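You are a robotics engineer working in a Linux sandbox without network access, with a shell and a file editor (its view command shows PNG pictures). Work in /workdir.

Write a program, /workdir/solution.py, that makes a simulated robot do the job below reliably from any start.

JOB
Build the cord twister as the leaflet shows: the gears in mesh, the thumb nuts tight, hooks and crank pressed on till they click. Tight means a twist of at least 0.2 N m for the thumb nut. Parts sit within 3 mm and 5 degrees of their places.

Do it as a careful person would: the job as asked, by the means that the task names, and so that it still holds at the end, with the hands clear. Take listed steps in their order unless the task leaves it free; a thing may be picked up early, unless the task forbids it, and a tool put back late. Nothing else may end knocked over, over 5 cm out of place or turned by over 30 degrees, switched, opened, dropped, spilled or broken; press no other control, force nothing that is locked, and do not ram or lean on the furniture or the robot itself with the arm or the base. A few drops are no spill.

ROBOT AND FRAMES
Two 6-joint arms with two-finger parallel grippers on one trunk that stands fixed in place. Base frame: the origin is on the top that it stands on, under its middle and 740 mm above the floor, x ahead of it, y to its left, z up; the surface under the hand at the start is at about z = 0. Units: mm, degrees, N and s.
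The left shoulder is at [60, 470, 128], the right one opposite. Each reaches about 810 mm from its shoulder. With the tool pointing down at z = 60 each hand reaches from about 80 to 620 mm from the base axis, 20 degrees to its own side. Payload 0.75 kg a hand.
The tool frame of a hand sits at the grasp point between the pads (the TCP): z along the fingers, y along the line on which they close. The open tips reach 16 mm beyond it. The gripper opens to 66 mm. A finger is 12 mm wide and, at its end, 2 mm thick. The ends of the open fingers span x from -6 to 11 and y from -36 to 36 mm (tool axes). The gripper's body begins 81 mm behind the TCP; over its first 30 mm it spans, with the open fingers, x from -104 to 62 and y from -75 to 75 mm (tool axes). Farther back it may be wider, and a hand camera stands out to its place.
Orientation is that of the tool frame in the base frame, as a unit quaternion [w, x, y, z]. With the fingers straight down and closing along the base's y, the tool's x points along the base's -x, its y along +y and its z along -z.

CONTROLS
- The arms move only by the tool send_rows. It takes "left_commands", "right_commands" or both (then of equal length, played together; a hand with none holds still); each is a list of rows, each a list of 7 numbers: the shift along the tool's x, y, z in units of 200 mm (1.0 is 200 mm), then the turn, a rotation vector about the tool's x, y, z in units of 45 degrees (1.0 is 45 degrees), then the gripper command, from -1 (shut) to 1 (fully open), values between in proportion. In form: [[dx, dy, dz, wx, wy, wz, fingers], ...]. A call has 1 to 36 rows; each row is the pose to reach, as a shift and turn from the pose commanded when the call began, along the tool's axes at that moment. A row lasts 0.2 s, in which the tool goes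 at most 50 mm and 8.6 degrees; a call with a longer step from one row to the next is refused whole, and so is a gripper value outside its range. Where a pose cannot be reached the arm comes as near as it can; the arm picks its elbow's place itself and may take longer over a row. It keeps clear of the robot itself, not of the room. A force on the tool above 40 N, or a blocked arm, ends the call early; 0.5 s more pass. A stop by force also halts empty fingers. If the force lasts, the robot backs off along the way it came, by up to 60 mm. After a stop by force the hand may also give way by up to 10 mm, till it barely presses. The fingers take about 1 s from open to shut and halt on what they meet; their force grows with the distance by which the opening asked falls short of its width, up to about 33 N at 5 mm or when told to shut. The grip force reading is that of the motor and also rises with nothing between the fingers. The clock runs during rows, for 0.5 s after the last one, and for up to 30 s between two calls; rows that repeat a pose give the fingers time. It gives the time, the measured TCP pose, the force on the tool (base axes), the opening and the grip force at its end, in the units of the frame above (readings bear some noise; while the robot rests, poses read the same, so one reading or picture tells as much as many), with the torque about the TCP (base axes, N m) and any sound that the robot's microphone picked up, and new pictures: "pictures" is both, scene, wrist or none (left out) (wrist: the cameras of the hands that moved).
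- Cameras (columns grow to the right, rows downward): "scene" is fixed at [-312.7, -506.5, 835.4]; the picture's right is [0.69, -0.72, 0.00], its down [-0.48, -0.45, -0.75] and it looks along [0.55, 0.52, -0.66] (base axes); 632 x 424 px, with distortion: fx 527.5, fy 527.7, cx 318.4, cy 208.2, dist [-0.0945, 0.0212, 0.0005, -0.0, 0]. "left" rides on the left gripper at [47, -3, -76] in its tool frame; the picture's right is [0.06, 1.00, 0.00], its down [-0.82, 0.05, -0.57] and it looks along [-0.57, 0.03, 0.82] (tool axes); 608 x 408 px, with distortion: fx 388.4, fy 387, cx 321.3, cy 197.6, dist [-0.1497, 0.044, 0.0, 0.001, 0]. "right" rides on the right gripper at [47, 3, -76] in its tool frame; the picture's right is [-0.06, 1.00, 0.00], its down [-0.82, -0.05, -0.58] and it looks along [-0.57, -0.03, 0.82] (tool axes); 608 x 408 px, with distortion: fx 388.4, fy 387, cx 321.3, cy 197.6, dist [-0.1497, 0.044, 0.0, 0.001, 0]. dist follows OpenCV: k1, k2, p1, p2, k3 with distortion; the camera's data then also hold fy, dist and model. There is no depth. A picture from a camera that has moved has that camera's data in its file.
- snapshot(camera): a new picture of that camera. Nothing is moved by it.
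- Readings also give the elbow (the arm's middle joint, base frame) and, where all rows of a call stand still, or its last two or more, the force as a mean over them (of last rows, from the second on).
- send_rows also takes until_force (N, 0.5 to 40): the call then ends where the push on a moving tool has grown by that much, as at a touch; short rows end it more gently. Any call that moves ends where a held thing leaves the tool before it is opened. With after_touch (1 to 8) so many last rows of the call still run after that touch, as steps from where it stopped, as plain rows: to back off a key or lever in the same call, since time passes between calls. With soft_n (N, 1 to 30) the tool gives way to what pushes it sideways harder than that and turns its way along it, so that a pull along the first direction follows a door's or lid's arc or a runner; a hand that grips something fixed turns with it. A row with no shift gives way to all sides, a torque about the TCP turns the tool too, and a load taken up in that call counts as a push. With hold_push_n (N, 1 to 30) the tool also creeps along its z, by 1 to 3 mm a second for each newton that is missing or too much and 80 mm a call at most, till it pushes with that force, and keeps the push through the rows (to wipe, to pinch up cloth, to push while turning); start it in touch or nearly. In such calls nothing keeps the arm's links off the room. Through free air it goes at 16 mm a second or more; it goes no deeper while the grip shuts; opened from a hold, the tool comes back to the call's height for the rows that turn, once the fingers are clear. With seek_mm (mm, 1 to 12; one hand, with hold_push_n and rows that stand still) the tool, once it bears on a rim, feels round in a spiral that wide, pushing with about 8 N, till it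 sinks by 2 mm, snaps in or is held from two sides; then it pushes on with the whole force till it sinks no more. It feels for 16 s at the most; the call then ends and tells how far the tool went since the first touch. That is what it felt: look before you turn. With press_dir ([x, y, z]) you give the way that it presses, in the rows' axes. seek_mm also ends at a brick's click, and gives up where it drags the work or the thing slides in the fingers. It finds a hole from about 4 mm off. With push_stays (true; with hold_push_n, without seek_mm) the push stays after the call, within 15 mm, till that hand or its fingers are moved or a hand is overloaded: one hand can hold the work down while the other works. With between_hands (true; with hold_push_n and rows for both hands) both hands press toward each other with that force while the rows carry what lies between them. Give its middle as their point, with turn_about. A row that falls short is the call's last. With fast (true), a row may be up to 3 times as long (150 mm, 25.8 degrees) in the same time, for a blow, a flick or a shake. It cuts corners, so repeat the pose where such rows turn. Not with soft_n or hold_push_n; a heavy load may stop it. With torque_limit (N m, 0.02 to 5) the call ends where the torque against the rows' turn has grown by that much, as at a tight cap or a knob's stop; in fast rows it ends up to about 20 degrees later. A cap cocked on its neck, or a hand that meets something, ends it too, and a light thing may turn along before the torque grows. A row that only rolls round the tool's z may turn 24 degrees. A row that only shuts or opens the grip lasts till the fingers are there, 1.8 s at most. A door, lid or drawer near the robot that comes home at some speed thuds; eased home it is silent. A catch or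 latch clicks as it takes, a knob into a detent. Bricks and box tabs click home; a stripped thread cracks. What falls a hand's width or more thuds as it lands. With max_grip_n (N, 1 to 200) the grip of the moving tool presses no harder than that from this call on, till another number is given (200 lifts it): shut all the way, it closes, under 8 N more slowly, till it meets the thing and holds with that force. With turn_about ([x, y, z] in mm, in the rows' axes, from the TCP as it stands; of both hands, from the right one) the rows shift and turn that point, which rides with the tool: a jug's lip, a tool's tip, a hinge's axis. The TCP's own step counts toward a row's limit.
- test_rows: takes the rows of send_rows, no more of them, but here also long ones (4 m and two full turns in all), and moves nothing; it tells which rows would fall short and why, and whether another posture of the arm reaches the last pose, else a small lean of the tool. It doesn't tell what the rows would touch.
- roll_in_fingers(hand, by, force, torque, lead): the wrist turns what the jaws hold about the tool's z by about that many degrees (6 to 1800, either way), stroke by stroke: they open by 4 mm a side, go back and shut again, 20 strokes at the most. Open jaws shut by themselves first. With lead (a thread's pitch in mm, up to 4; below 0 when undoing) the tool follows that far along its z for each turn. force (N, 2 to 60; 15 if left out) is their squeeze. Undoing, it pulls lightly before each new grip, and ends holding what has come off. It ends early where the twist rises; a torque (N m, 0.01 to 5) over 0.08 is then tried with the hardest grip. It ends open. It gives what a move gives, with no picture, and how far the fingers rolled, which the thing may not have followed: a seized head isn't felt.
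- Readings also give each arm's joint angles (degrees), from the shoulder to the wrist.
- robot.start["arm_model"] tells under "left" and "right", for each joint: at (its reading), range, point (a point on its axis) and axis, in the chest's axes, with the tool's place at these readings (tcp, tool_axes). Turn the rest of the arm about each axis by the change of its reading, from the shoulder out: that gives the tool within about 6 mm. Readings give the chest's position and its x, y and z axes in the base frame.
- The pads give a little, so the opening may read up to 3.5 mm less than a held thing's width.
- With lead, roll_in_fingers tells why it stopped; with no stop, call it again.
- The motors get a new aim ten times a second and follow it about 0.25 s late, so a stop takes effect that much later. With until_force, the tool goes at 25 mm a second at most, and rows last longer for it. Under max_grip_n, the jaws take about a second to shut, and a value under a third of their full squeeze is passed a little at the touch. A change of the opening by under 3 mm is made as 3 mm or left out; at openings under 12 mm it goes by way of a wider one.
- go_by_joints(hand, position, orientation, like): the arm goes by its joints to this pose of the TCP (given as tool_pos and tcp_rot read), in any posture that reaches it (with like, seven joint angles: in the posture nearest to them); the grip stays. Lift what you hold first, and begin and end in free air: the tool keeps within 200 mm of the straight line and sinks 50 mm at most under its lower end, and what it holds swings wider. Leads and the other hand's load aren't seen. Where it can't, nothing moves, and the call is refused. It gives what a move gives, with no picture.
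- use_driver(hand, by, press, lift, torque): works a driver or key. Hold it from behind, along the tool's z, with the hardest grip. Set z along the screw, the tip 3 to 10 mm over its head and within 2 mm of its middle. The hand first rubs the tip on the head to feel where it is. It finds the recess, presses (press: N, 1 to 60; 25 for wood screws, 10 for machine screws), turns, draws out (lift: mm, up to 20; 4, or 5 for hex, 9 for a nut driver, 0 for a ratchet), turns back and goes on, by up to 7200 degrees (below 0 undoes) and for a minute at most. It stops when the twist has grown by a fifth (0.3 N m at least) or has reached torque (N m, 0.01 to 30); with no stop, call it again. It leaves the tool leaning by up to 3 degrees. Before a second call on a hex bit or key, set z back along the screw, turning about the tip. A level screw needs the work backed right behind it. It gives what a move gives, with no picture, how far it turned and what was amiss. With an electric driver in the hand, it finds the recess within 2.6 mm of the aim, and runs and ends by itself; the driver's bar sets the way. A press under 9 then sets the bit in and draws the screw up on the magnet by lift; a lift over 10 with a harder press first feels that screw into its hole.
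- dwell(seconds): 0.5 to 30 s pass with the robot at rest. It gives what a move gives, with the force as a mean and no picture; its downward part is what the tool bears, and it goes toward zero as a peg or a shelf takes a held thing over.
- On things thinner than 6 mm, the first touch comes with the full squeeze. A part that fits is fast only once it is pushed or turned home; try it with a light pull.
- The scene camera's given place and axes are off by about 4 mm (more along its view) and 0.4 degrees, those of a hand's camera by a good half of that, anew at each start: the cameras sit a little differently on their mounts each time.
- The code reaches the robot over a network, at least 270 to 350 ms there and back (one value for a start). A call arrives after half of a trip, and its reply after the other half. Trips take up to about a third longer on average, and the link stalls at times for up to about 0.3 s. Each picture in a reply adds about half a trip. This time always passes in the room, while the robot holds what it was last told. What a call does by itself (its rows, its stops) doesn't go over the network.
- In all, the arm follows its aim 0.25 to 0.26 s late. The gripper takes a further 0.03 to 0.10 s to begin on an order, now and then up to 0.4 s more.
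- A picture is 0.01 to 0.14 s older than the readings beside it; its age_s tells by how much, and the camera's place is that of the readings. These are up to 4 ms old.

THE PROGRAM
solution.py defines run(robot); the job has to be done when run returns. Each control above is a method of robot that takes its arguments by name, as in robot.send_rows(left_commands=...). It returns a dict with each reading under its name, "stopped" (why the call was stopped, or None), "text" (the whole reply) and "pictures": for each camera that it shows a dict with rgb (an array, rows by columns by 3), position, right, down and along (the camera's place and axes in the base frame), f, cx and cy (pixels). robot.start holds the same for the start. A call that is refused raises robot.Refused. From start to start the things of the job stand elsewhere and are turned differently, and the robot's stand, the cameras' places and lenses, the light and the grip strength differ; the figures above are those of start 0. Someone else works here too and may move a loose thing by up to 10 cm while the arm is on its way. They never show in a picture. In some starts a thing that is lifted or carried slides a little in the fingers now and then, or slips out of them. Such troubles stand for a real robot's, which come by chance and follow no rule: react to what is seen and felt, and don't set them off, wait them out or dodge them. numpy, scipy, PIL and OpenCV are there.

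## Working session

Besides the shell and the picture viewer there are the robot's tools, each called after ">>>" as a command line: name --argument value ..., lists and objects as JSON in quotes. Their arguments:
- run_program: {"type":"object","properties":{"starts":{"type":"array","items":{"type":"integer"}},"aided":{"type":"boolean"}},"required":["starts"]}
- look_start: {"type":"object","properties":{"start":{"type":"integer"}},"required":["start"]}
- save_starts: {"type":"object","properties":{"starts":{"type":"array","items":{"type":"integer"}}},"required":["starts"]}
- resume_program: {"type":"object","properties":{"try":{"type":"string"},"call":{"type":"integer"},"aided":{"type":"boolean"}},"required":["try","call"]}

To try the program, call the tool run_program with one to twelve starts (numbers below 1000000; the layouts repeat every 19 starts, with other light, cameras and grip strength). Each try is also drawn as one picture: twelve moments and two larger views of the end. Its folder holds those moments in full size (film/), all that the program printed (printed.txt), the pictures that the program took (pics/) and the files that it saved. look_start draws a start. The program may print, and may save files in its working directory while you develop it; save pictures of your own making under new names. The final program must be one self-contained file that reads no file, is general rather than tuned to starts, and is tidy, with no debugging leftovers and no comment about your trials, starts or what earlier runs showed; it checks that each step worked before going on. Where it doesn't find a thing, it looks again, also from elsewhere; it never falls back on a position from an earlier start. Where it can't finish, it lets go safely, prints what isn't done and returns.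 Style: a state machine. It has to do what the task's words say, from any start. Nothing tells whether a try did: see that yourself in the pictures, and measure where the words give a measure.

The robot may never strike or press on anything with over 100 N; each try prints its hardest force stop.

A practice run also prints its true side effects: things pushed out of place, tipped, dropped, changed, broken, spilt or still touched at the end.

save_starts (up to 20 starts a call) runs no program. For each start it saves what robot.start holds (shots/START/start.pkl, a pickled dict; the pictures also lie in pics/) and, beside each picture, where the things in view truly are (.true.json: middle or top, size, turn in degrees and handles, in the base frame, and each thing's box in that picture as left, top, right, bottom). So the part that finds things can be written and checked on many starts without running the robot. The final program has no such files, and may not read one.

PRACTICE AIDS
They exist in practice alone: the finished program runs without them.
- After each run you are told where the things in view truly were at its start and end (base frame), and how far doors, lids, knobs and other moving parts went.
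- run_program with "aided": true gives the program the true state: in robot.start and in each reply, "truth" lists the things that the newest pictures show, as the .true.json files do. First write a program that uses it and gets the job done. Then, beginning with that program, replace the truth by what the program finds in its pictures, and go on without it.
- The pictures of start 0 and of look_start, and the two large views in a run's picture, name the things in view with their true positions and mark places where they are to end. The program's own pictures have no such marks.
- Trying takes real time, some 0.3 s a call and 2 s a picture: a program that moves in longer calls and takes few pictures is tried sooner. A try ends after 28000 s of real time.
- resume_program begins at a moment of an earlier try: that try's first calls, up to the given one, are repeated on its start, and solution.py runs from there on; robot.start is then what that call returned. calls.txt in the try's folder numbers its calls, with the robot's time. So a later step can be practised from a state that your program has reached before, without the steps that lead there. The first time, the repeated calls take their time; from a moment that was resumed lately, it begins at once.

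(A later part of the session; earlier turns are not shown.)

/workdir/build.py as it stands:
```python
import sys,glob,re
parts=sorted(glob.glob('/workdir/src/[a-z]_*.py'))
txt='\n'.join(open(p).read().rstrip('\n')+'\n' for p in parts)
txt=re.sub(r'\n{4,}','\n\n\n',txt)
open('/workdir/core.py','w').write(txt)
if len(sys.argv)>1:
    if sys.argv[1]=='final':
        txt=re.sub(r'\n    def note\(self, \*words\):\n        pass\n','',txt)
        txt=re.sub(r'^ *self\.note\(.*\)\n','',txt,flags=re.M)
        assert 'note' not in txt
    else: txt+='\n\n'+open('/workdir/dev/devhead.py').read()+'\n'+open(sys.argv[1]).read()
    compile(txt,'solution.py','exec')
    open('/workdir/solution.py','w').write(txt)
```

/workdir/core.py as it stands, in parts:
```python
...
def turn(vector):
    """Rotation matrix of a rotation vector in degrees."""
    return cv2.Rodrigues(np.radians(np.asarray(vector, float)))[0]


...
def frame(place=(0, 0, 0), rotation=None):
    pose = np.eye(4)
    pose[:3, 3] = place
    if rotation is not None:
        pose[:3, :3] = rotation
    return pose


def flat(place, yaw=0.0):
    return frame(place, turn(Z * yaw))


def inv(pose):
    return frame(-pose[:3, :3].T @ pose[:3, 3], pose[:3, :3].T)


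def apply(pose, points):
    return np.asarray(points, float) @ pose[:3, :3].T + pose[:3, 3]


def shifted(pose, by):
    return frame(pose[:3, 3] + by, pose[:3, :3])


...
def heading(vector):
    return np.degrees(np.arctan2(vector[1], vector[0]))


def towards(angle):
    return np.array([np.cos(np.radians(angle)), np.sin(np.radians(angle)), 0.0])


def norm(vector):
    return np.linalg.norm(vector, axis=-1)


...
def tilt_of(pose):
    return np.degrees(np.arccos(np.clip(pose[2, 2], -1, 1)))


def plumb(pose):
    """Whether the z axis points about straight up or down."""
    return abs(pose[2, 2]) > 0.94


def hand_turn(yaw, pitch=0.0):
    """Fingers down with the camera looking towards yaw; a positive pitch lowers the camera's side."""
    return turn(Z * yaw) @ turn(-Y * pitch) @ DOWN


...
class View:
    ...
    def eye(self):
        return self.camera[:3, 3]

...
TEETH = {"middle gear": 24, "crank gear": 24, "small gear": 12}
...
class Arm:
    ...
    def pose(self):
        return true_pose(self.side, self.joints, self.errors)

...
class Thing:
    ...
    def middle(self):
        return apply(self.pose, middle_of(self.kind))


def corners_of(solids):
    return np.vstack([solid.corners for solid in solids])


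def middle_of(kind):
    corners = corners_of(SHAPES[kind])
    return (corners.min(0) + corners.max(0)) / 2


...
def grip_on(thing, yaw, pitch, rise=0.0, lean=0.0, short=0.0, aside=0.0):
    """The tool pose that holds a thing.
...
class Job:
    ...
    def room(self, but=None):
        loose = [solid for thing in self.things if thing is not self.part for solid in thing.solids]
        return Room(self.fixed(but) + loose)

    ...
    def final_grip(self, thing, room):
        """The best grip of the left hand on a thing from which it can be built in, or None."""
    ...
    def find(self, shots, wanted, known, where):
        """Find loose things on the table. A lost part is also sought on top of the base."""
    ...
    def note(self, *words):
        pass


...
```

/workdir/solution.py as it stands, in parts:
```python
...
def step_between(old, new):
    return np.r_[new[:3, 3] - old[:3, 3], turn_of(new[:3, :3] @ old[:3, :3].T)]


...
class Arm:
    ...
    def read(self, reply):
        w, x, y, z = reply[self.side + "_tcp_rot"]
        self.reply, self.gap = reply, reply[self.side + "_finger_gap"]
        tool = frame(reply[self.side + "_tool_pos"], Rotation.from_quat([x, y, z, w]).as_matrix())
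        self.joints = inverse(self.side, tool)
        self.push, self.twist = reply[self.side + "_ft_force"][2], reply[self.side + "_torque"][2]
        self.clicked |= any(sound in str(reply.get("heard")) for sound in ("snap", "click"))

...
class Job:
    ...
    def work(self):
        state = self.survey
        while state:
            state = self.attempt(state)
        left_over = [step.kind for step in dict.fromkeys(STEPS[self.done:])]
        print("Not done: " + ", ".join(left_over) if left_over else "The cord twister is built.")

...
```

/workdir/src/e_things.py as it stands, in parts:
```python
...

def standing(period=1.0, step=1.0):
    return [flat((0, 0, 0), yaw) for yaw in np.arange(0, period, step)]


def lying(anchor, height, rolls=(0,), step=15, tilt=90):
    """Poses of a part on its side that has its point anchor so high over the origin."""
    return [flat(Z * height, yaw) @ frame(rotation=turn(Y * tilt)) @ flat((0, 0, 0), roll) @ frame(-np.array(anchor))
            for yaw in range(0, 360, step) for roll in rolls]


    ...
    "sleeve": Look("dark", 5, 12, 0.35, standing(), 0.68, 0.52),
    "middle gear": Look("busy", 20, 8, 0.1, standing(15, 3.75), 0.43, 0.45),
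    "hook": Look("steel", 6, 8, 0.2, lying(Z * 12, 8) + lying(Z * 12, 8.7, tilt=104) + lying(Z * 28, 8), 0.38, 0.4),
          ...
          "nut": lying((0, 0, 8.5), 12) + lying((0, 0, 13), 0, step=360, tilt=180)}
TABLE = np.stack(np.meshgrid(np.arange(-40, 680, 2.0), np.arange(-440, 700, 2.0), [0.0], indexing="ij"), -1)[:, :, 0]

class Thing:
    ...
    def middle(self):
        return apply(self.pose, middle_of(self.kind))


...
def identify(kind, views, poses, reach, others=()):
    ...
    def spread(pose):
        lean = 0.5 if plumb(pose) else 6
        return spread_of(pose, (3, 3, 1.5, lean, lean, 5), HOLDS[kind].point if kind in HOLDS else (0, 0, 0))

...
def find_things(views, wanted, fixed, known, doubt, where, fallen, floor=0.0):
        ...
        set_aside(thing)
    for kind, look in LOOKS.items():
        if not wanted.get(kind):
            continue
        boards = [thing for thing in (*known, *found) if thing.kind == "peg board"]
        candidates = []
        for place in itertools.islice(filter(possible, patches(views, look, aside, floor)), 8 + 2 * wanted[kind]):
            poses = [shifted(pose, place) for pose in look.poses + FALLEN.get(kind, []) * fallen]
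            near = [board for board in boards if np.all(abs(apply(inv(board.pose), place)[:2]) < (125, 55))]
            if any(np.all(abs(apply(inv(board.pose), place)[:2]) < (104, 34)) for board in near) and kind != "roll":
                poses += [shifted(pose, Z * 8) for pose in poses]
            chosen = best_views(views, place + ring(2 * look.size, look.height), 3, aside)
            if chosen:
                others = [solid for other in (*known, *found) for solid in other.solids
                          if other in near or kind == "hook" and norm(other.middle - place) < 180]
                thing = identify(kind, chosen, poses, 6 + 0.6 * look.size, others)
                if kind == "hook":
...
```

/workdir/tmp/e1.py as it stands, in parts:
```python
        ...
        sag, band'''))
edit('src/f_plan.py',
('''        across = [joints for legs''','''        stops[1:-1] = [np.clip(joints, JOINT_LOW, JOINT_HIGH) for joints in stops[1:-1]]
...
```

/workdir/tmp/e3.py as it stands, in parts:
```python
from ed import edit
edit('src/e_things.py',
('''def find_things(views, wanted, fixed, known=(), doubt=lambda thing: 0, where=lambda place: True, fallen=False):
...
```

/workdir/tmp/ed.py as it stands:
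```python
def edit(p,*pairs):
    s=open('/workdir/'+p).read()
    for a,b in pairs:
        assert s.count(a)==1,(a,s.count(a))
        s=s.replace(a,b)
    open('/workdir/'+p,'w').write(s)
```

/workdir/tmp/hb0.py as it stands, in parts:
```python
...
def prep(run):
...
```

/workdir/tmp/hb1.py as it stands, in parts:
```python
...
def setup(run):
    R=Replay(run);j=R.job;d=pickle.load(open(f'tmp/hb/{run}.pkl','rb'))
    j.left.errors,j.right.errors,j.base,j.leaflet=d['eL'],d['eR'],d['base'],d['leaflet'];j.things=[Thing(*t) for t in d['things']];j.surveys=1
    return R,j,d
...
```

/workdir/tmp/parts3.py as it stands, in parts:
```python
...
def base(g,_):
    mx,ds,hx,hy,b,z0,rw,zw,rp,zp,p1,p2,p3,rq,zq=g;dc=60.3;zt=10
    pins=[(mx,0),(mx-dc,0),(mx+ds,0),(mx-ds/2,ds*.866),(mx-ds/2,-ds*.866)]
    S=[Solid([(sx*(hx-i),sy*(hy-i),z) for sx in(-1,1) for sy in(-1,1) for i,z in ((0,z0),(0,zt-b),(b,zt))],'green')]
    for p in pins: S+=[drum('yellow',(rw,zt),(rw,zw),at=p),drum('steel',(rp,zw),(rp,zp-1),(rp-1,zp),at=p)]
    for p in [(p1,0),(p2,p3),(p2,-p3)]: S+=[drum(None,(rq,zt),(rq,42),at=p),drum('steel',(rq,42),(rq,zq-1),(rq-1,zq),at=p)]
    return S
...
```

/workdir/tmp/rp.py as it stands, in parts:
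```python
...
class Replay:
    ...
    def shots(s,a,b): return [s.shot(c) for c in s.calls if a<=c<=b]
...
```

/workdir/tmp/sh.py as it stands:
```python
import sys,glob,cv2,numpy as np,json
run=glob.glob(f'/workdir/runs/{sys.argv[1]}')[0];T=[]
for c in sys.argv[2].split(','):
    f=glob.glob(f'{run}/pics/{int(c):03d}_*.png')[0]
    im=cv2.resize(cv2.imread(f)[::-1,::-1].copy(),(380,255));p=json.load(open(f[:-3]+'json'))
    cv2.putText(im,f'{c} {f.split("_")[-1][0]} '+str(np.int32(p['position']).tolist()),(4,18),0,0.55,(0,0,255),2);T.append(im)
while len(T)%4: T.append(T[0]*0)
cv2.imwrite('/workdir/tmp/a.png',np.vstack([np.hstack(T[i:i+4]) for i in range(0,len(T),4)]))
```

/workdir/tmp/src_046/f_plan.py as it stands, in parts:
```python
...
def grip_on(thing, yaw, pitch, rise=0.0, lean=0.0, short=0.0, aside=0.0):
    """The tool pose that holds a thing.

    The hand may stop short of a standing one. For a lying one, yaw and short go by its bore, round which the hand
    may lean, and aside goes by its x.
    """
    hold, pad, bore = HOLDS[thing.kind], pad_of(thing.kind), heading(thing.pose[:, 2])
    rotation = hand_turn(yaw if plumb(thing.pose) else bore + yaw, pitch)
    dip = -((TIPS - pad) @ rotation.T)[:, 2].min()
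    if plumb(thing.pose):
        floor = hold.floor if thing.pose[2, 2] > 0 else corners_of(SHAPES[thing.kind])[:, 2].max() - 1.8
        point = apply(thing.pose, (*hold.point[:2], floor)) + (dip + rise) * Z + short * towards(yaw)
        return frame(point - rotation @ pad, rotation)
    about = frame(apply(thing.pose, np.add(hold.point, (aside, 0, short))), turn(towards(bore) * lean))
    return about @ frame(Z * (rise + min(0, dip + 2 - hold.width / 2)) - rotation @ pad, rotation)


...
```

View /workdir/tmp/a.png

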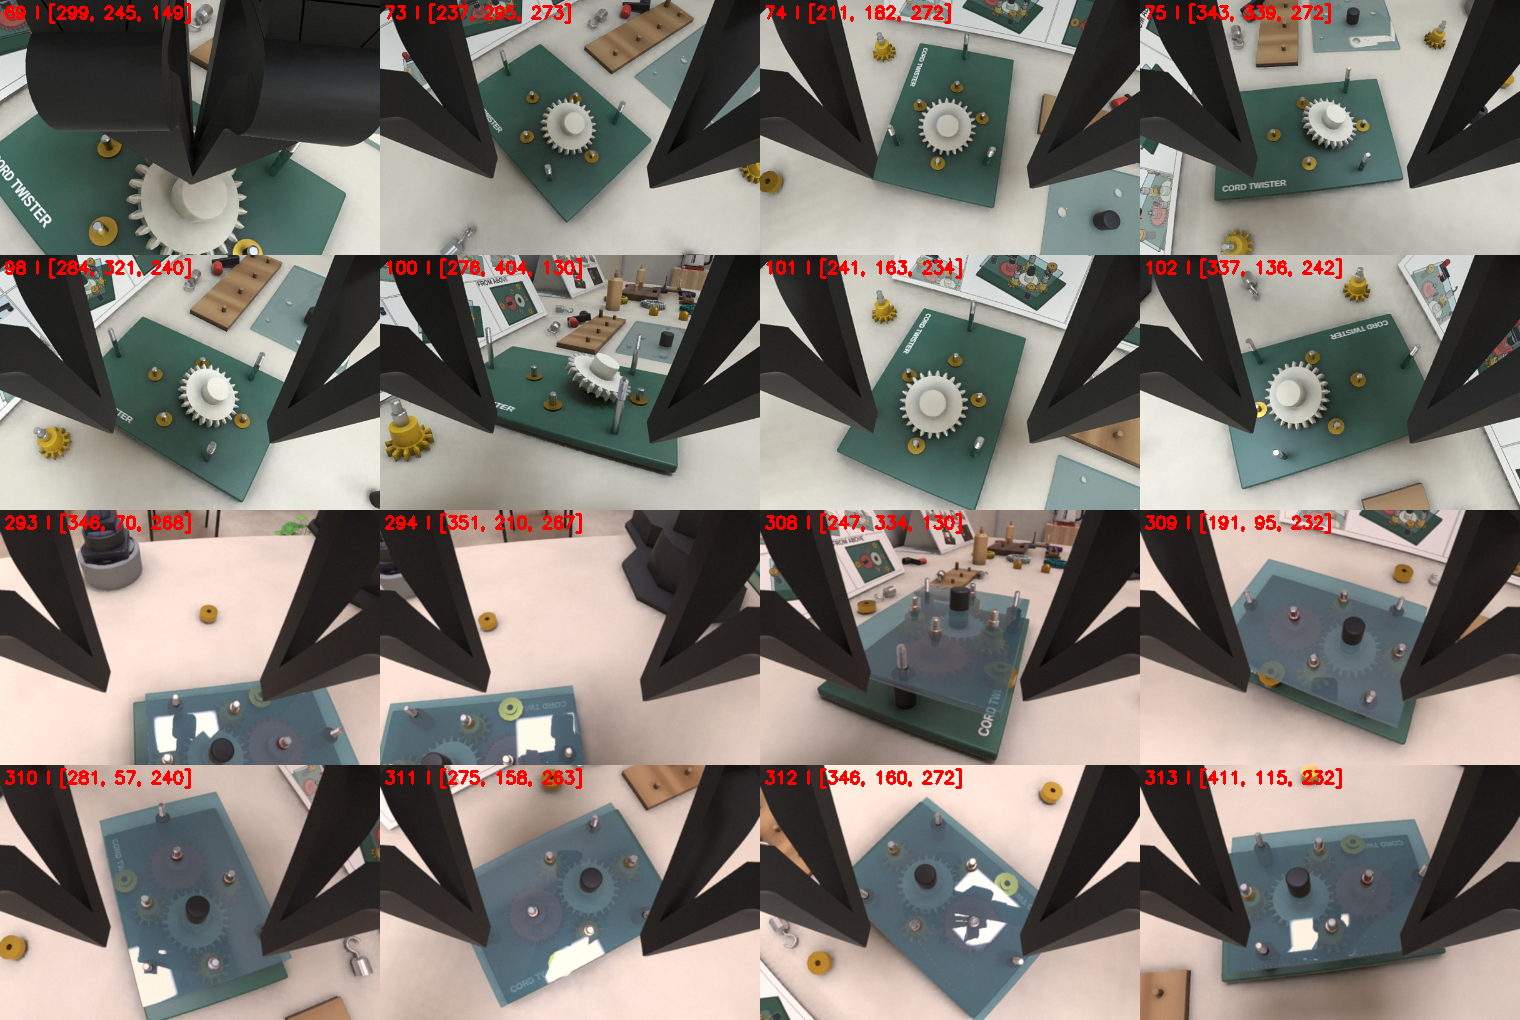

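```bash
cd /workdir; export PYTHONPATH=$PYTHONPATH:.:tmp; grep -n -A4 "^def plumb\|^def tilt_of\|^def hand_turn" src/*.py | cut -c1-170; grep -n "plumb(" src/*.py | cut -c1-170; cat > tmp/e99.py <<'EOF'
from ed import edit
edit('src/e_things.py',
('''TABLE = np.stack''','''# A large gear that has fallen on the base may lean on a pin.
PROPPED = {kind: lying((0, 0, 8), 19, (0, 7.5), 30, 20) for kind in ("middle gear", "crank gear")}
TABLE = np.stack'''),
('''        lean = 0.5 if plumb(pose) else 6
''','''        lean = 0.5 if plumb(pose) and not leaning(pose) else 6
'''),
('''            near = [board''','''            poses += [shifted(pose, place) for pose in PROPPED.get(kind, []) if floor]
            near = [board'''),
('''def standing(period''','''def leaning(pose):
    return plumb(pose) and 8 < tilt_of(pose) < 90


def standing(period'''))
edit('src/f_plan.py',
('''    if plumb(thing.pose):
        slants''','''    if leaning(thing.pose) and thing.kind in TEETH:
        return [(abs(more) / 12, heading(thing.pose[:, 2]) + yaw, sign * tilt_of(thing.pose) + more)
                for yaw, sign in ((180, 1), (0, -1)) for more in (0, 15, -15, 30, -30)]
    if plumb(thing.pose):
        slants'''))
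EOF
python3 tmp/e99.py; python3 build.py; cat > tmp/r6.py <<'EOF'
from hb0 import *
print(prep('047_start170'))
from hb1 import setup
R,j,d=setup('047_start170')
j.things=[t for t in j.things if t.kind!='middle gear'];j.ghosts=[Thing('middle gear',flat((329,215,60)))]
for a,b in((73,75),(95,102)):
    t0=time.time();S=R.shots(a,b);F=j.find(S,{'middle gear':1},j.things,lambda o:norm(o-(329,215,0))<170)
    for t in F: print(a,t.middle.round(),round(t.score,2),round(heading(t.pose[:,2])),round(tilt_of(t.pose)),plumb(t.pose),round(time.time()-t0))
j.part=F[0];j.things.append(F[0]);print(j.final_grip(j.part,j.room()))
EOF
python3 tmp/r6.py
```

```text
src/a_geometry.py:89:def tilt_of(pose):
src/a_geometry.py-90-    return np.degrees(np.arccos(np.clip(pose[2, 2], -1, 1)))
src/a_geometry.py-91-
src/a_geometry.py-92-
src/a_geometry.py:93:def plumb(pose):
src/a_geometry.py-94-    """Whether the z axis points about straight up or down."""
src/a_geometry.py-95-    return abs(pose[2, 2]) > 0.94
src/a_geometry.py-96-
src/a_geometry.py-97-
src/a_geometry.py:98:def hand_turn(yaw, pitch=0.0):
src/a_geometry.py-99-    """Fingers down with the camera looking towards yaw; a positive pitch lowers the camera's side."""
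src/a_geometry.py-100-    return turn(Z * yaw) @ turn(-Y * pitch) @ DOWN
src/a_geometry.py-101-
src/a_geometry.py-102-
src/a_geometry.py:93:def plumb(pose):
src/e_things.py:148:        lean = 0.5 if plumb(pose) else 6
src/e_things.py:159:    lean = 0.5 if plumb(thing.pose) else 2
src/f_plan.py:126:    rotation = hand_turn(yaw if plumb(thing.pose) else bore + yaw, pitch)
src/f_plan.py:128:    if plumb(thing.pose):
src/f_plan.py:138:    if plumb(thing.pose):
src/g_job.py:194:            alike, wanted = plumb(rest) and kind != "cover", 12
src/g_job.py:277:        turns, tips = (0,) if plumb(part.pose) else (-12, -6, 0, 6, 12), (0,)
src/g_job.py:278:        if part.kind == "hook" and not plumb(part.pose):
src/g_job.py:454:        poses = [shifted(tool, Z * 55)] if -40 < pitch <= 0 and plumb(self.part.pose) else []
170:15/3
73 [323. 207.  34.] 0.91 -166 22 False 2
95 [323. 207.  34.] 0.83 -166 22 False 2
(np.float64(2.9825593344779255), [180, 54, 0.0, 0, np.float64(0.0)], 38)
```

```bash
cd /workdir; export PYTHONPATH=$PYTHONPATH:.:tmp; rm -rf src; cp -r tmp/src_046 src; cat > tmp/e99.py <<'EOF'
from ed import edit
edit('src/e_things.py',
('''TABLE = np.stack''','''# A large gear that has fallen on the base may lean on a pin.
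PROPPED = {kind: lying((0, 0, 8), 19, (0, 7.5), 30, 21) for kind in ("middle gear", "crank gear")}
TABLE = np.stack'''),
('''            near = [board''','''            poses += [shifted(pose, place) for pose in PROPPED.get(kind, []) if floor]
            near = [board'''),
('''        return apply(self.pose, middle_of(self.kind))
''','''        return apply(self.pose, middle_of(self.kind))

    @property
    def propped(self):
        return self.kind in PROPPED and 8 < tilt_of(self.pose) < 45
'''))
edit('src/f_plan.py',
('''    rotation = hand_turn(yaw if plumb''','''    if thing.propped:
        slope = frame(thing.pose[:3, 3], turn(towards(bore + 90) * tilt_of(thing.pose)))
        return slope @ grip_on(Thing(thing.kind, np.eye(4)), yaw, pitch)
    rotation = hand_turn(yaw if plumb'''),
('''    if plumb(thing.pose):
        slants''','''    if thing.propped:
        return [(abs(pitch) / 12 + abs(aside) / 15, heading(thing.pose[:, 2]) + yaw + aside, pitch)
                for yaw in (0, 180) for aside in (0, 30, -30, 60, -60) for pitch in (0, 15, -15, 30, -30)]
    if plumb(thing.pose):
        slants'''))
EOF
python3 tmp/e99.py; python3 build.py; awk 'length>120' core.py; sed -i '/^print(prep/d' tmp/r6.py; cat >> tmp/r6.py <<'EOF'
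g=j.final_grip(j.part,j.room());print((inv(j.part.pose)@grip_on(j.part,*g[1])).round(2))
EOF
python3 tmp/r6.py; ls dev; cat dev/devhead.py | head -60
```

```text
73 [323. 207.  34.] 0.91 -165 22 False 2
95 [323. 207.  34.] 0.83 -164 22 False 3
(np.float64(0.2193174850952204), [np.float64(-164.14712150707763), 0], 38)
[[-0.97  0.26  0.    2.7 ]
 [ 0.26  0.97  0.   -0.73]
 [ 0.    0.   -1.   26.2 ]
 [ 0.    0.    0.    1.  ]]
devhead.py
drops.py
drops2.py
e2.py
e3.py
e4.py
e5.py
e6.py
e7.py
exp1.py
full.py
nonuts.py
short.py
t1.py
import pickle as _pickle, time as _time, traceback as _tb, copy as _copy
np.set_printoptions(suppress=True, linewidth=200, precision=2)


class Rec:
    def __init__(s, r):
        s.file = open('log.pkl', 'wb'); s.r = r; s.start = r.start; s.log = []; s.Refused = r.Refused; s.add('start', {}, r.start)

    def add(s, n, k, o):
        o = dict(o)
        if o.get('pictures'): o['pictures'] = {c: dict(p, rgb=cv2.imencode('.png', p['rgb'])[1]) for c, p in o['pictures'].items()}
        _pickle.dump(dict(name=n, args=k, o=o), s.file); s.file.flush(); s.log.append(dict(name=n, o={x: o[x] for x in ('time', 'left_tool_pos', 'right_tool_pos') if x in o}))

    def __getattr__(s, n):
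        def f(**k):
            o = getattr(s.r, n)(**k); s.add(n, k, o); return o
        return f

    def save(s):
        s.file.close()


def _overlay(v, solids, pose, others=(), crop=None, scale=1, text=''):
    im = np.clip(v.image, 0, 255).astype(np.uint8)
    if scale != 1: im = cv2.resize(im, None, fx=scale, fy=scale, interpolation=cv2.INTER_CUBIC)
    P = outline(v, solids, pose, others)[0]
    for u in v.pixels(apply(pose, P)): cv2.circle(im, tuple(int(x) for x in ((u + 0.5) * scale - 0.5) * 16), 8, (0, 255, 255), -1, cv2.LINE_AA, 4)
    im = im[::-1, ::-1].copy(); cv2.putText(im, str(text), (3, 14), 0, 0.45, (255, 0, 255), 1)
    return im


class Halt(Exception): pass


class Dev(Job):
    out = None; count = 0; offset = 0; stop = staticmethod(lambda job, name: False); errors = []
    def n(s): return len(s.robot.log) - 1 + Dev.offset
    def say(s, *w):
        Dev.out.write('%d %s\n' % (s.n(), ' '.join(str(x) for x in w))); Dev.out.flush()

    def pic(s, im):
        Dev.count += 1
        cv2.imwrite('n%03d.jpg' % Dev.count, im[..., ::-1], [1, 88]); return 'n%03d' % Dev.count

    def note(s, what, *w):
        if what == 'relook':
            shots, t = w
            s.say(' relook', t.kind, '%.2f' % t.score, t.middle, 'moved', t.middle - s.part.middle, 'tilt %.1f' % tilt_of(t.pose), s.pic(_overlay(shots[-1], SHAPES[t.kind], t.pose, text='relook %.2f' % t.score)))
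        elif what == 'hold':
            shot, f, old = w; new = inv(shot.tool) @ f.pose; c = frame(apply(inv(old), pad_of(s.part.kind)))
            s.say(' hold %.2f n%d' % (f.support, f.count), step_between(old @ c, new @ c), 'gap', s.arm.gap, s.pic(_overlay(shot, SHAPES[s.part.kind], f.pose, text='hold %.2f' % f.support)))
        elif what == 'base':
            shot, f, others, marks = w
            s.say(' base %.2f n%d' % (f.support, f.count), step_between(s.base, f.pose), s.pic(_overlay(shot, marks, f.pose, others, text='base %.2f' % f.support)))
        elif what == 'nut':
            shot, f = w
            s.say(' nut %.2f' % f.support, f.pose[:3, 3], 'in tool', (inv(shot.tool) @ f.pose)[:3, 3], s.pic(_overlay(shot, SHAPES['nut'], f.pose)) if f.support < 0.6 else '')
        elif what == 'built':
            shot, f, t, base = w
            s.say(' built', t.kind, '%.2f n%d' % (f.support, f.count), step_between(t.pose, inv(base) @ f.pose), s.pic(_overlay(shot, SHAPES[t.kind], f.pose, text='built %.2f' % f.support)) if f.support < 0.6 else '')
```

```bash
cd /workdir; python3 build.py final; cp solution.py tmp/final_048.py; cat >> solution.py <<'EOF'


class Trial(Job):
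    def choose(self):
        if not self.ghosts and not self.built:
            self.part = Thing("middle gear", self.base @ flat((25, 0, 60)))
            self.things = [thing for thing in self.things if thing.kind != "middle gear"]
            return self.seek
        return None if self.done >= 1 else super().choose()

    def attempt(self, state):
        print(state.__name__, self.part and (self.part.middle.round(), round(tilt_of(self.part.pose))))
        return super().attempt(state) if self.troubles < 5 else None


def run(robot):
    Trial(robot).work()
EOF
```

```text
(no output)
```

>>> resume_program --try "047_start170" --call 72

```text
start 170: the program crashed; ended at 317 s after 0 calls; force stops 0; side effects: none; picture: runs/049_start170/film.png
truly, at the start (base frame, mm): twister base middle [354.0, 216.0, 29.0], turned -178.0 degrees; middle gear middle [359.0, 379.0, 11.0], turned -6.0 degrees; crank gear middle [301.0, 612.0, 21.0], turned -71.0 degrees; small gear middle [138.0, 68.0, 21.0], turned -161.0 degrees; spacer sleeve middle [129.0, 210.0, 13.0], turned -33.0 degrees; small gear middle [455.0, 632.0, 21.0], turned -78.0 degrees; spacer sleeve middle [309.0, 474.0, 13.0], turned 42.0 degrees; small gear middle [432.0, 337.0, 21.0], turned 73.0 degrees; spacer sleeve middle [444.0, 464.0, 13.0], turned -151.0 degrees; cover plate middle [265.0, -12.0, 13.0], turned 89.0 degrees; thumb nut middle [510.0, 523.0, 7.0], turned -28.0 degrees; cord hook middle [303.0, 379.0, 8.0], turned 9.0 degrees; thumb nut middle [208.0, 399.0, 7.0], turned 83.0 degrees; cord hook middle [447.0, 44.0, 8.0], turned -167.0 degrees; thumb nut middle [54.0, 151.0, 7.0], turned 96.0 degrees; cord hook middle [488.0, -106.0, 8.0], turned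 -82.0 degrees
truly, at the end (base frame, mm): twister base middle [354.0, 216.0, 29.0], turned -178.0 degrees; middle gear middle [321.0, 212.0, 34.0], turned -46.0 degrees; crank gear middle [301.0, 612.0, 21.0], turned -71.0 degrees; small gear middle [138.0, 68.0, 21.0], turned -161.0 degrees; spacer sleeve middle [129.0, 210.0, 13.0], turned -33.0 degrees; small gear middle [455.0, 632.0, 21.0], turned -78.0 degrees; small gear middle [432.0, 337.0, 21.0], turned 73.0 degrees; spacer sleeve middle [444.0, 464.0, 13.0], turned -151.0 degrees; cover plate middle [265.0, -12.0, 13.0], turned 89.0 degrees; thumb nut middle [510.0, 523.0, 7.0], turned -28.0 degrees; thumb nut middle [208.0, 399.0, 7.0], turned 83.0 degrees; cord hook middle [447.0, 44.0, 8.0], turned -167.0 degrees; thumb nut middle [54.0, 151.0, 7.0], turned 96.0 degrees; cord hook middle [488.0, -106.0, 8.0], turned -82.0 degrees; hand crank middle [426.0, -27.0, 12.0], turned -146.0 degrees; top bar middle [210.0, -480.0, 22.0], turned -90.0 degrees
Traceback (most recent call last):
  File "solution.py", line 2073, in run
    Trial(robot).work()
    ~~~~~^^^^^^^
  File "solution.py", line 1366, in __init__
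    self.left, self.right = Arm(robot, "left"), Arm(robot, "right")
                                                ~~~^^^^^^^^^^^^^^^^
  File "solution.py", line 629, in __init__
    picture = robot.start["pictures"][side]
              ~~~~~~~~~~~~~~~~~~~~~~~^^^^^^
KeyError: 'right'
```

```bash
cd /workdir; sed -n 620,645p solution.py; python3 - <<'EOF'
s=open('solution.py').read()
s=s.replace('''def run(robot):
    Trial(robot).work()''','''def run(robot):
    robot.start["pictures"] = {side: robot.snapshot(camera=side)["pictures"][side] for side in ("left", "right")}
    Trial(robot).work()''')
open('solution.py','w').write(s)
EOF
```

```text
    return share - 0.6 * np.sin(2 * np.pi * share) / (2 * np.pi)


class Arm:
    def __init__(self, robot, side):
        self.robot, self.side = robot, side
        self.errors, self.slack, self.opening = ERRORS_EXPECTED.copy(), np.zeros(6), WIDE
        self.failures, self.clicked = [], False
        self.read(robot.start)
        picture = robot.start["pictures"][side]
        self.mount, self.gains = inv(forward(side, self.joints)) @ camera_of(picture), white_balance(picture)
        fingers = [Solid(corners, "finger") for corners in pair(FINGER, self.gap)]
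        fit = Fit([View(picture, self.mount)], fingers, np.eye(4), (3, 3, 3, 0.25, 0.25, 0.25), (16, 10, 6, 3, 2))
        if fit.support > 0.4:
            self.mount = inv(fit.pose) @ self.mount

    def read(self, reply):
        w, x, y, z = reply[self.side + "_tcp_rot"]
        self.reply, self.gap = reply, reply[self.side + "_finger_gap"]
        tool = frame(reply[self.side + "_tool_pos"], Rotation.from_quat([x, y, z, w]).as_matrix())
        self.joints = inverse(self.side, tool)
        self.push, self.twist = reply[self.side + "_ft_force"][2], reply[self.side + "_torque"][2]
        self.clicked |= any(sound in str(reply.get("heard")) for sound in ("snap", "click"))

    @property
    def pose(self):
```

>>> resume_program --try "047_start170" --call 72

```text
start 170: the program ran to its end; ended at 1005 s after 143 calls; force stops 3, the hardest at 48 N; side effects: none; picture: runs/050_start170/film.png
truly, at the start (base frame, mm): twister base middle [354.0, 216.0, 29.0], turned -178.0 degrees; middle gear middle [359.0, 379.0, 11.0], turned -6.0 degrees; crank gear middle [301.0, 612.0, 21.0], turned -71.0 degrees; small gear middle [138.0, 68.0, 21.0], turned -161.0 degrees; spacer sleeve middle [129.0, 210.0, 13.0], turned -33.0 degrees; small gear middle [455.0, 632.0, 21.0], turned -78.0 degrees; spacer sleeve middle [309.0, 474.0, 13.0], turned 42.0 degrees; small gear middle [432.0, 337.0, 21.0], turned 73.0 degrees; spacer sleeve middle [444.0, 464.0, 13.0], turned -151.0 degrees; cover plate middle [265.0, -12.0, 13.0], turned 89.0 degrees; thumb nut middle [510.0, 523.0, 7.0], turned -28.0 degrees; cord hook middle [303.0, 379.0, 8.0], turned 9.0 degrees; thumb nut middle [208.0, 399.0, 7.0], turned 83.0 degrees; cord hook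 middle [447.0, 44.0, 8.0], turned -167.0 degrees; thumb nut middle [54.0, 151.0, 7.0], turned 96.0 degrees; cord hook middle [488.0, -106.0, 8.0], turned -82.0 degrees
truly, at the end (base frame, mm): twister base middle [354.0, 216.0, 29.0], turned -178.0 degrees; middle gear middle [330.0, 215.0, 24.0], turned -42.0 degrees; crank gear middle [301.0, 612.0, 21.0], turned -71.0 degrees; small gear middle [138.0, 68.0, 21.0], turned -161.0 degrees; spacer sleeve middle [129.0, 210.0, 13.0], turned -33.0 degrees; small gear middle [455.0, 632.0, 21.0], turned -78.0 degrees; spacer sleeve middle [309.0, 474.0, 13.0], turned 42.0 degrees; small gear middle [432.0, 337.0, 21.0], turned 73.0 degrees; spacer sleeve middle [444.0, 464.0, 13.0], turned -151.0 degrees; cover plate middle [265.0, -12.0, 13.0], turned 89.0 degrees; thumb nut middle [510.0, 523.0, 7.0], turned -28.0 degrees; cord hook middle [303.0, 379.0, 8.0], turned 9.0 degrees; thumb nut middle [208.0, 399.0, 7.0], turned 83.0 degrees; cord hook middle [447.0, 44.0, 8.0], turned -167.0 degrees; thumb nut middle [54.0, 151.0, 7.0], turned 96.0 degrees; cord hook middle [488.0, -106.0, 8.0], turned -82.0 degrees
survey None
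choose None
seek (array([335., 208.,  71.]), 0)
plan (array([326., 206.,  33.]), 22)
locate (array([326., 206.,  33.]), 22)
grasp (array([326., 206.,  34.]), 22)
Step 1, grasp: stopped in row 3 (left hand): the force on the tool passed its limit at 48 N (the readings are from after the stop); the commanded pose is now the measured one
recover (array([331., 205.,  32.]), 24)
seek (array([331., 205.,  32.]), 24)
plan (array([328., 204.,  33.]), 22)
locate (array([328., 204.,  33.]), 22)
grasp (array([328., 204.,  34.]), 22)
Step 1, grasp: stopped in row 2 (left hand): the force on the tool passed its limit at 41 N (the readings are from after the stop); the commanded pose is now the measured one
recover (array([332., 204.,  33.]), 23)
seek (array([332., 204.,  33.]), 23)
plan (array([329., 204.,  33.]), 22)
locate (array([329., 204.,  33.]), 22)
grasp (array([329., 204.,  34.]), 22)
Step 1, grasp: stopped in row 2 (left hand): the force on the tool passed its limit at 40 N (the readings are from after the stop); the commanded pose is now the measured one
recover (array([333., 204.,  33.]), 24)
seek (array([333., 204.,  33.]), 24)
survey (array([333., 204.,  33.]), 24)
choose None
Step 1, choose: no middle gear is to be seen
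recover None
survey None
choose None
plan (array([ 409., -308.,   11.]), 0)
locate (array([ 409., -308.,   11.]), 0)
Step 1, locate: the middle gear is not where it was
recover (array([ 409., -308.,   11.]), 0)
Not done: middle gear, crank gear, small gear, small gear, small gear, sleeve, sleeve, sleeve, cover, nut, nut, nut, hook, hook, hook, crank
```

```bash
cd /workdir; cp solution.py tmp/trial_050.py; cp tmp/final_046.py solution.py; ls runs/050_start170/pics/*.png | sed 's/.*\///;s/.png//' | sort -n | tr '\n' ' ' | cut -c1-900
```

```text
102_left 103_left 104_right 105_left 106_left 107_left 108_left 111_left 112_left 113_left 117_left 118_left 119_left 122_left 123_left 124_left 125_left 126_left 127_left 129_left 130_left 131_left 132_left 134_left 135_left 137_right 138_right 141_right 142_right 143_right 144_right 145_right 146_right 147_right 151_left 152_left 153_left 154_left 156_left 161_left 162_left 163_left 164_left 166_left 171_left 172_left 173_left 174_left 177_left 181_left 182_left 183_left 184_left 185_left 187_left 188_left 190_left 191_left 195_left 196_left 197_left 199_left 200_left 201_left 202_left 203_left 204_left 206_left 207_left 208_left 209_left 210_left 211_left 214_right 215_right 217_right 218_right 219_right 220_right 221_right 222_right 223_right 224_right 227_left 228_left 229_left 231_left 233_left 234_left 235_left 237_left 238_left 241_left 242_left 243_left 244_left 245_left 246_lef
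```

```bash
cd /workdir; python3 tmp/sh.py 050_start170 103,151,154,156,161,164,166,171,174,177,181,182
```

```text
(no output)
```

View /workdir/tmp/a.png

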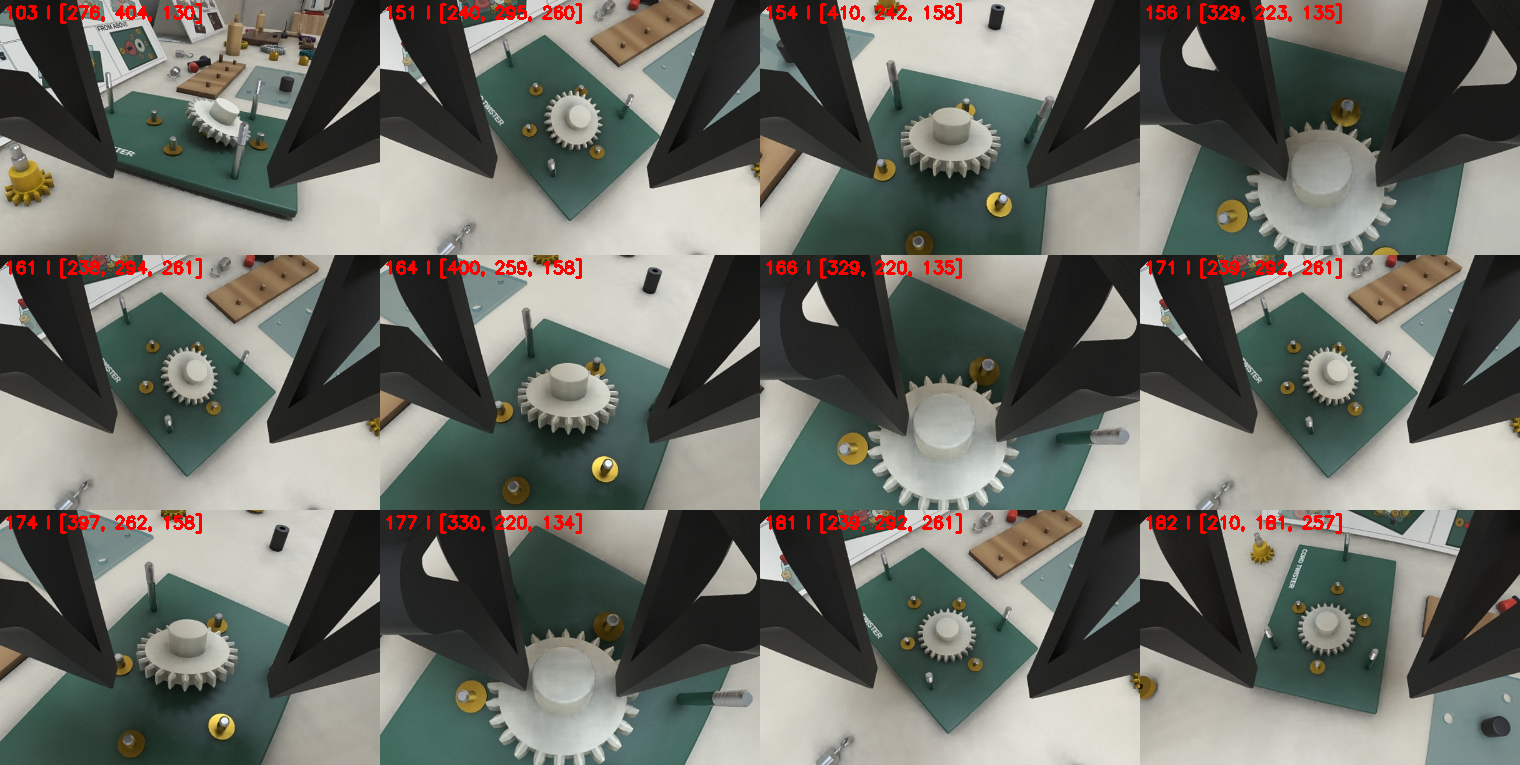

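```bash
cd /workdir; export PYTHONPATH=$PYTHONPATH:.:tmp; cat > tmp/mk.py <<'EOF'
from hb1 import *
R,j,d=setup('047_start170')
L=lambda a:np.asarray(a).tolist()
tail=f'''

class Trial(Job):
    def survey(self):
        if self.surveys:
            return None
        self.surveys = 1
        self.left.mount, self.left.gains, self.left.errors = map(np.array, ({L(j.left.mount)}, {L(j.left.gains)}, {L(j.left.errors)}))
        self.left.gains = np.float32(self.left.gains)
        self.base, self.leaflet = np.array({L(j.base)}), np.array({L(j.leaflet)})
        self.things = [Thing(kind, np.array(pose)) for kind, pose in {[(t.kind,L(t.pose)) for t in j.things if t.kind!='middle gear']}]
        self.part = Thing("middle gear", self.base @ flat((25, 0, 60)))
        return self.seek

    def choose(self):
        return None

    def attempt(self, state):
        print(state.__name__, self.part and (self.part.middle.round(), round(tilt_of(self.part.pose))), self.arm.pose[:3, 3].round())
        return super().attempt(state) if self.troubles < 2 else None


def run(robot):
    robot.start["pictures"] = {{side: robot.snapshot(camera=side)["pictures"][side] for side in ("left", "right")}}
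    job = Trial(robot)
    print(step_between(job.left.mount, np.array({L(j.left.mount)})).round(1))
    job.work()
'''
open('solution.py','w').write(open('tmp/final_048.py').read()+tail)
EOF
python3 tmp/mk.py
```

```text
(no output)
```

>>> resume_program --try "047_start170" --call 72

```text
start 170: the program ran to its end; ended at 422 s after 46 calls; force stops 0; side effects: tw middle is still touched; picture: runs/051_start170/film.png
truly, at the start (base frame, mm): twister base middle [354.0, 216.0, 29.0], turned -178.0 degrees; middle gear middle [359.0, 379.0, 11.0], turned -6.0 degrees; crank gear middle [301.0, 612.0, 21.0], turned -71.0 degrees; small gear middle [138.0, 68.0, 21.0], turned -161.0 degrees; spacer sleeve middle [129.0, 210.0, 13.0], turned -33.0 degrees; small gear middle [455.0, 632.0, 21.0], turned -78.0 degrees; spacer sleeve middle [309.0, 474.0, 13.0], turned 42.0 degrees; small gear middle [432.0, 337.0, 21.0], turned 73.0 degrees; spacer sleeve middle [444.0, 464.0, 13.0], turned -151.0 degrees; cover plate middle [265.0, -12.0, 13.0], turned 89.0 degrees; thumb nut middle [510.0, 523.0, 7.0], turned -28.0 degrees; cord hook middle [303.0, 379.0, 8.0], turned 9.0 degrees; thumb nut middle [208.0, 399.0, 7.0], turned 83.0 degrees; cord hook middle [447.0, 44.0, 8.0], turned -167.0 degrees; thumb nut middle [54.0, 151.0, 7.0], turned 96.0 degrees; cord hook middle [488.0, -106.0, 8.0], turned -82.0 degrees
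truly, at the end (base frame, mm): twister base middle [354.0, 216.0, 29.0], turned -178.0 degrees; middle gear middle [329.0, 208.0, 35.0], turned 68.0 degrees; crank gear middle [301.0, 612.0, 21.0], turned -71.0 degrees; small gear middle [138.0, 68.0, 21.0], turned -161.0 degrees; spacer sleeve middle [129.0, 210.0, 13.0], turned -33.0 degrees; spacer sleeve middle [309.0, 474.0, 13.0], turned 42.0 degrees; cover plate middle [265.0, -12.0, 13.0], turned 89.0 degrees; cord hook middle [303.0, 379.0, 8.0], turned 9.0 degrees; thumb nut middle [208.0, 399.0, 7.0], turned 83.0 degrees; cord hook middle [447.0, 44.0, 8.0], turned -167.0 degrees; thumb nut middle [54.0, 151.0, 7.0], turned 96.0 degrees; cord hook middle [488.0, -106.0, 8.0], turned -82.0 degrees; hand crank middle [426.0, -27.0, 12.0], turned -146.0 degrees; peg board middle [382.0, 2.0, 13.0], turned -93.0 degrees; top bar middle [210.0, -480.0, 22.0], turned -90.0 degrees; bar rest middle [210.0, -480.0, 6.0], turned -90.0 degrees
[  4.5  -4.  -13.3  -0.3  -0.1   0.9]
survey None [303. 337.  77.]
seek (array([331., 209.,  71.]), 0) [312. 335.  81.]
plan (array([323., 206.,  34.]), 22) [345. 300. 188.]
locate (array([323., 206.,  34.]), 22) [345. 300. 188.]
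grasp (array([324., 209.,  34.]), 21) [366. 218.  97.]
carry (array([323., 209.,  34.]), 23) [316. 209.  86.]
insert (array([323., 209.,  34.]), 23) [334. 207.  75.]
Step 1, insert: the middle gear does not go on
recover (array([323., 209.,  34.]), 23) [334. 200.  50.]
carry (array([323., 209.,  34.]), 23) [334. 200.  91.]
insert (array([323., 209.,  34.]), 23) [333. 206.  74.]
Step 1, insert: the middle gear does not go on
recover (array([323., 209.,  34.]), 23) [337. 203.  50.]
Not done: middle gear, crank gear, small gear, small gear, small gear, sleeve, sleeve, sleeve, cover, nut, nut, nut, hook, hook, hook, crank
```

```bash
cd /workdir; export PYTHONPATH=$PYTHONPATH:.:tmp; cp solution.py tmp/trial_051.py; cp tmp/final_046.py solution.py; L=$(ls runs/051_start170/pics/*left.png | sed 's/.*\///;s/_left.png//' | sort -n | tail -8 | tr '\n' ',' | sed 's/,$//'); echo $L; python3 tmp/sh.py 051_start170 $L; python3 - <<'EOF'
from hb1 import *
R,j,d=setup('047_start170');print(j.base[:3,3].round(1),heading(j.base[:,0]),apply(j.base,(25,0,0)).round(1));print(j.left.errors.round(2))
EOF
```

```text
105,106,107,109,111,115,118,136
[356.4 209.5   0. ] -178.94074155664046 [331.4 209.1   0. ]
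[-0.64 -0.36  0.01 -1.02 -2.29  2.3   0.02  0.1   0.39  0.14  0.    0.31  3.76 -0.49 -0.11 -0.21  0.  ]
```

View /workdir/tmp/a.png

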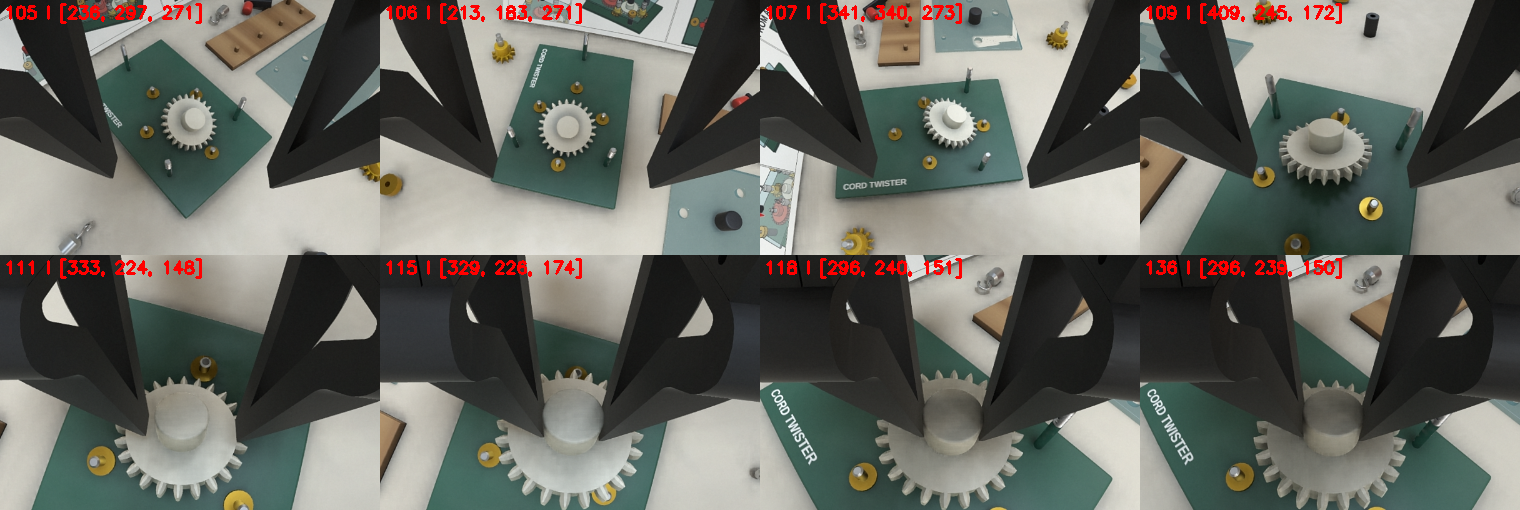

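```bash
cd /workdir; export PYTHONPATH=$PYTHONPATH:.:tmp; python3 build.py; python3 - <<'EOF'
t=open('tmp/trial_051.py').read();tail=t[t.index('\n\nclass Trial(Job):'):]
tail=tail.replace('self.troubles < 2','self.troubles < 6').replace('''    def choose(self):''','''    def note(self, what, *w):
        np.set_printoptions(suppress=True, precision=1)
        if what == "hold": print("  hold %.2f" % w[1].support, step_between(w[2], inv(w[0].tool) @ w[1].pose))
        if what == "base": print("  base %.2f" % w[1].support, w[1].count, step_between(self.base, w[1].pose))
        if what in ("down", "again", "over"): print("  " + what, *[np.round(x, 1) for x in w])

    def choose(self):''')
open('solution.py','w').write(open('core.py').read()+tail)
EOF
```

```text
(no output)
```

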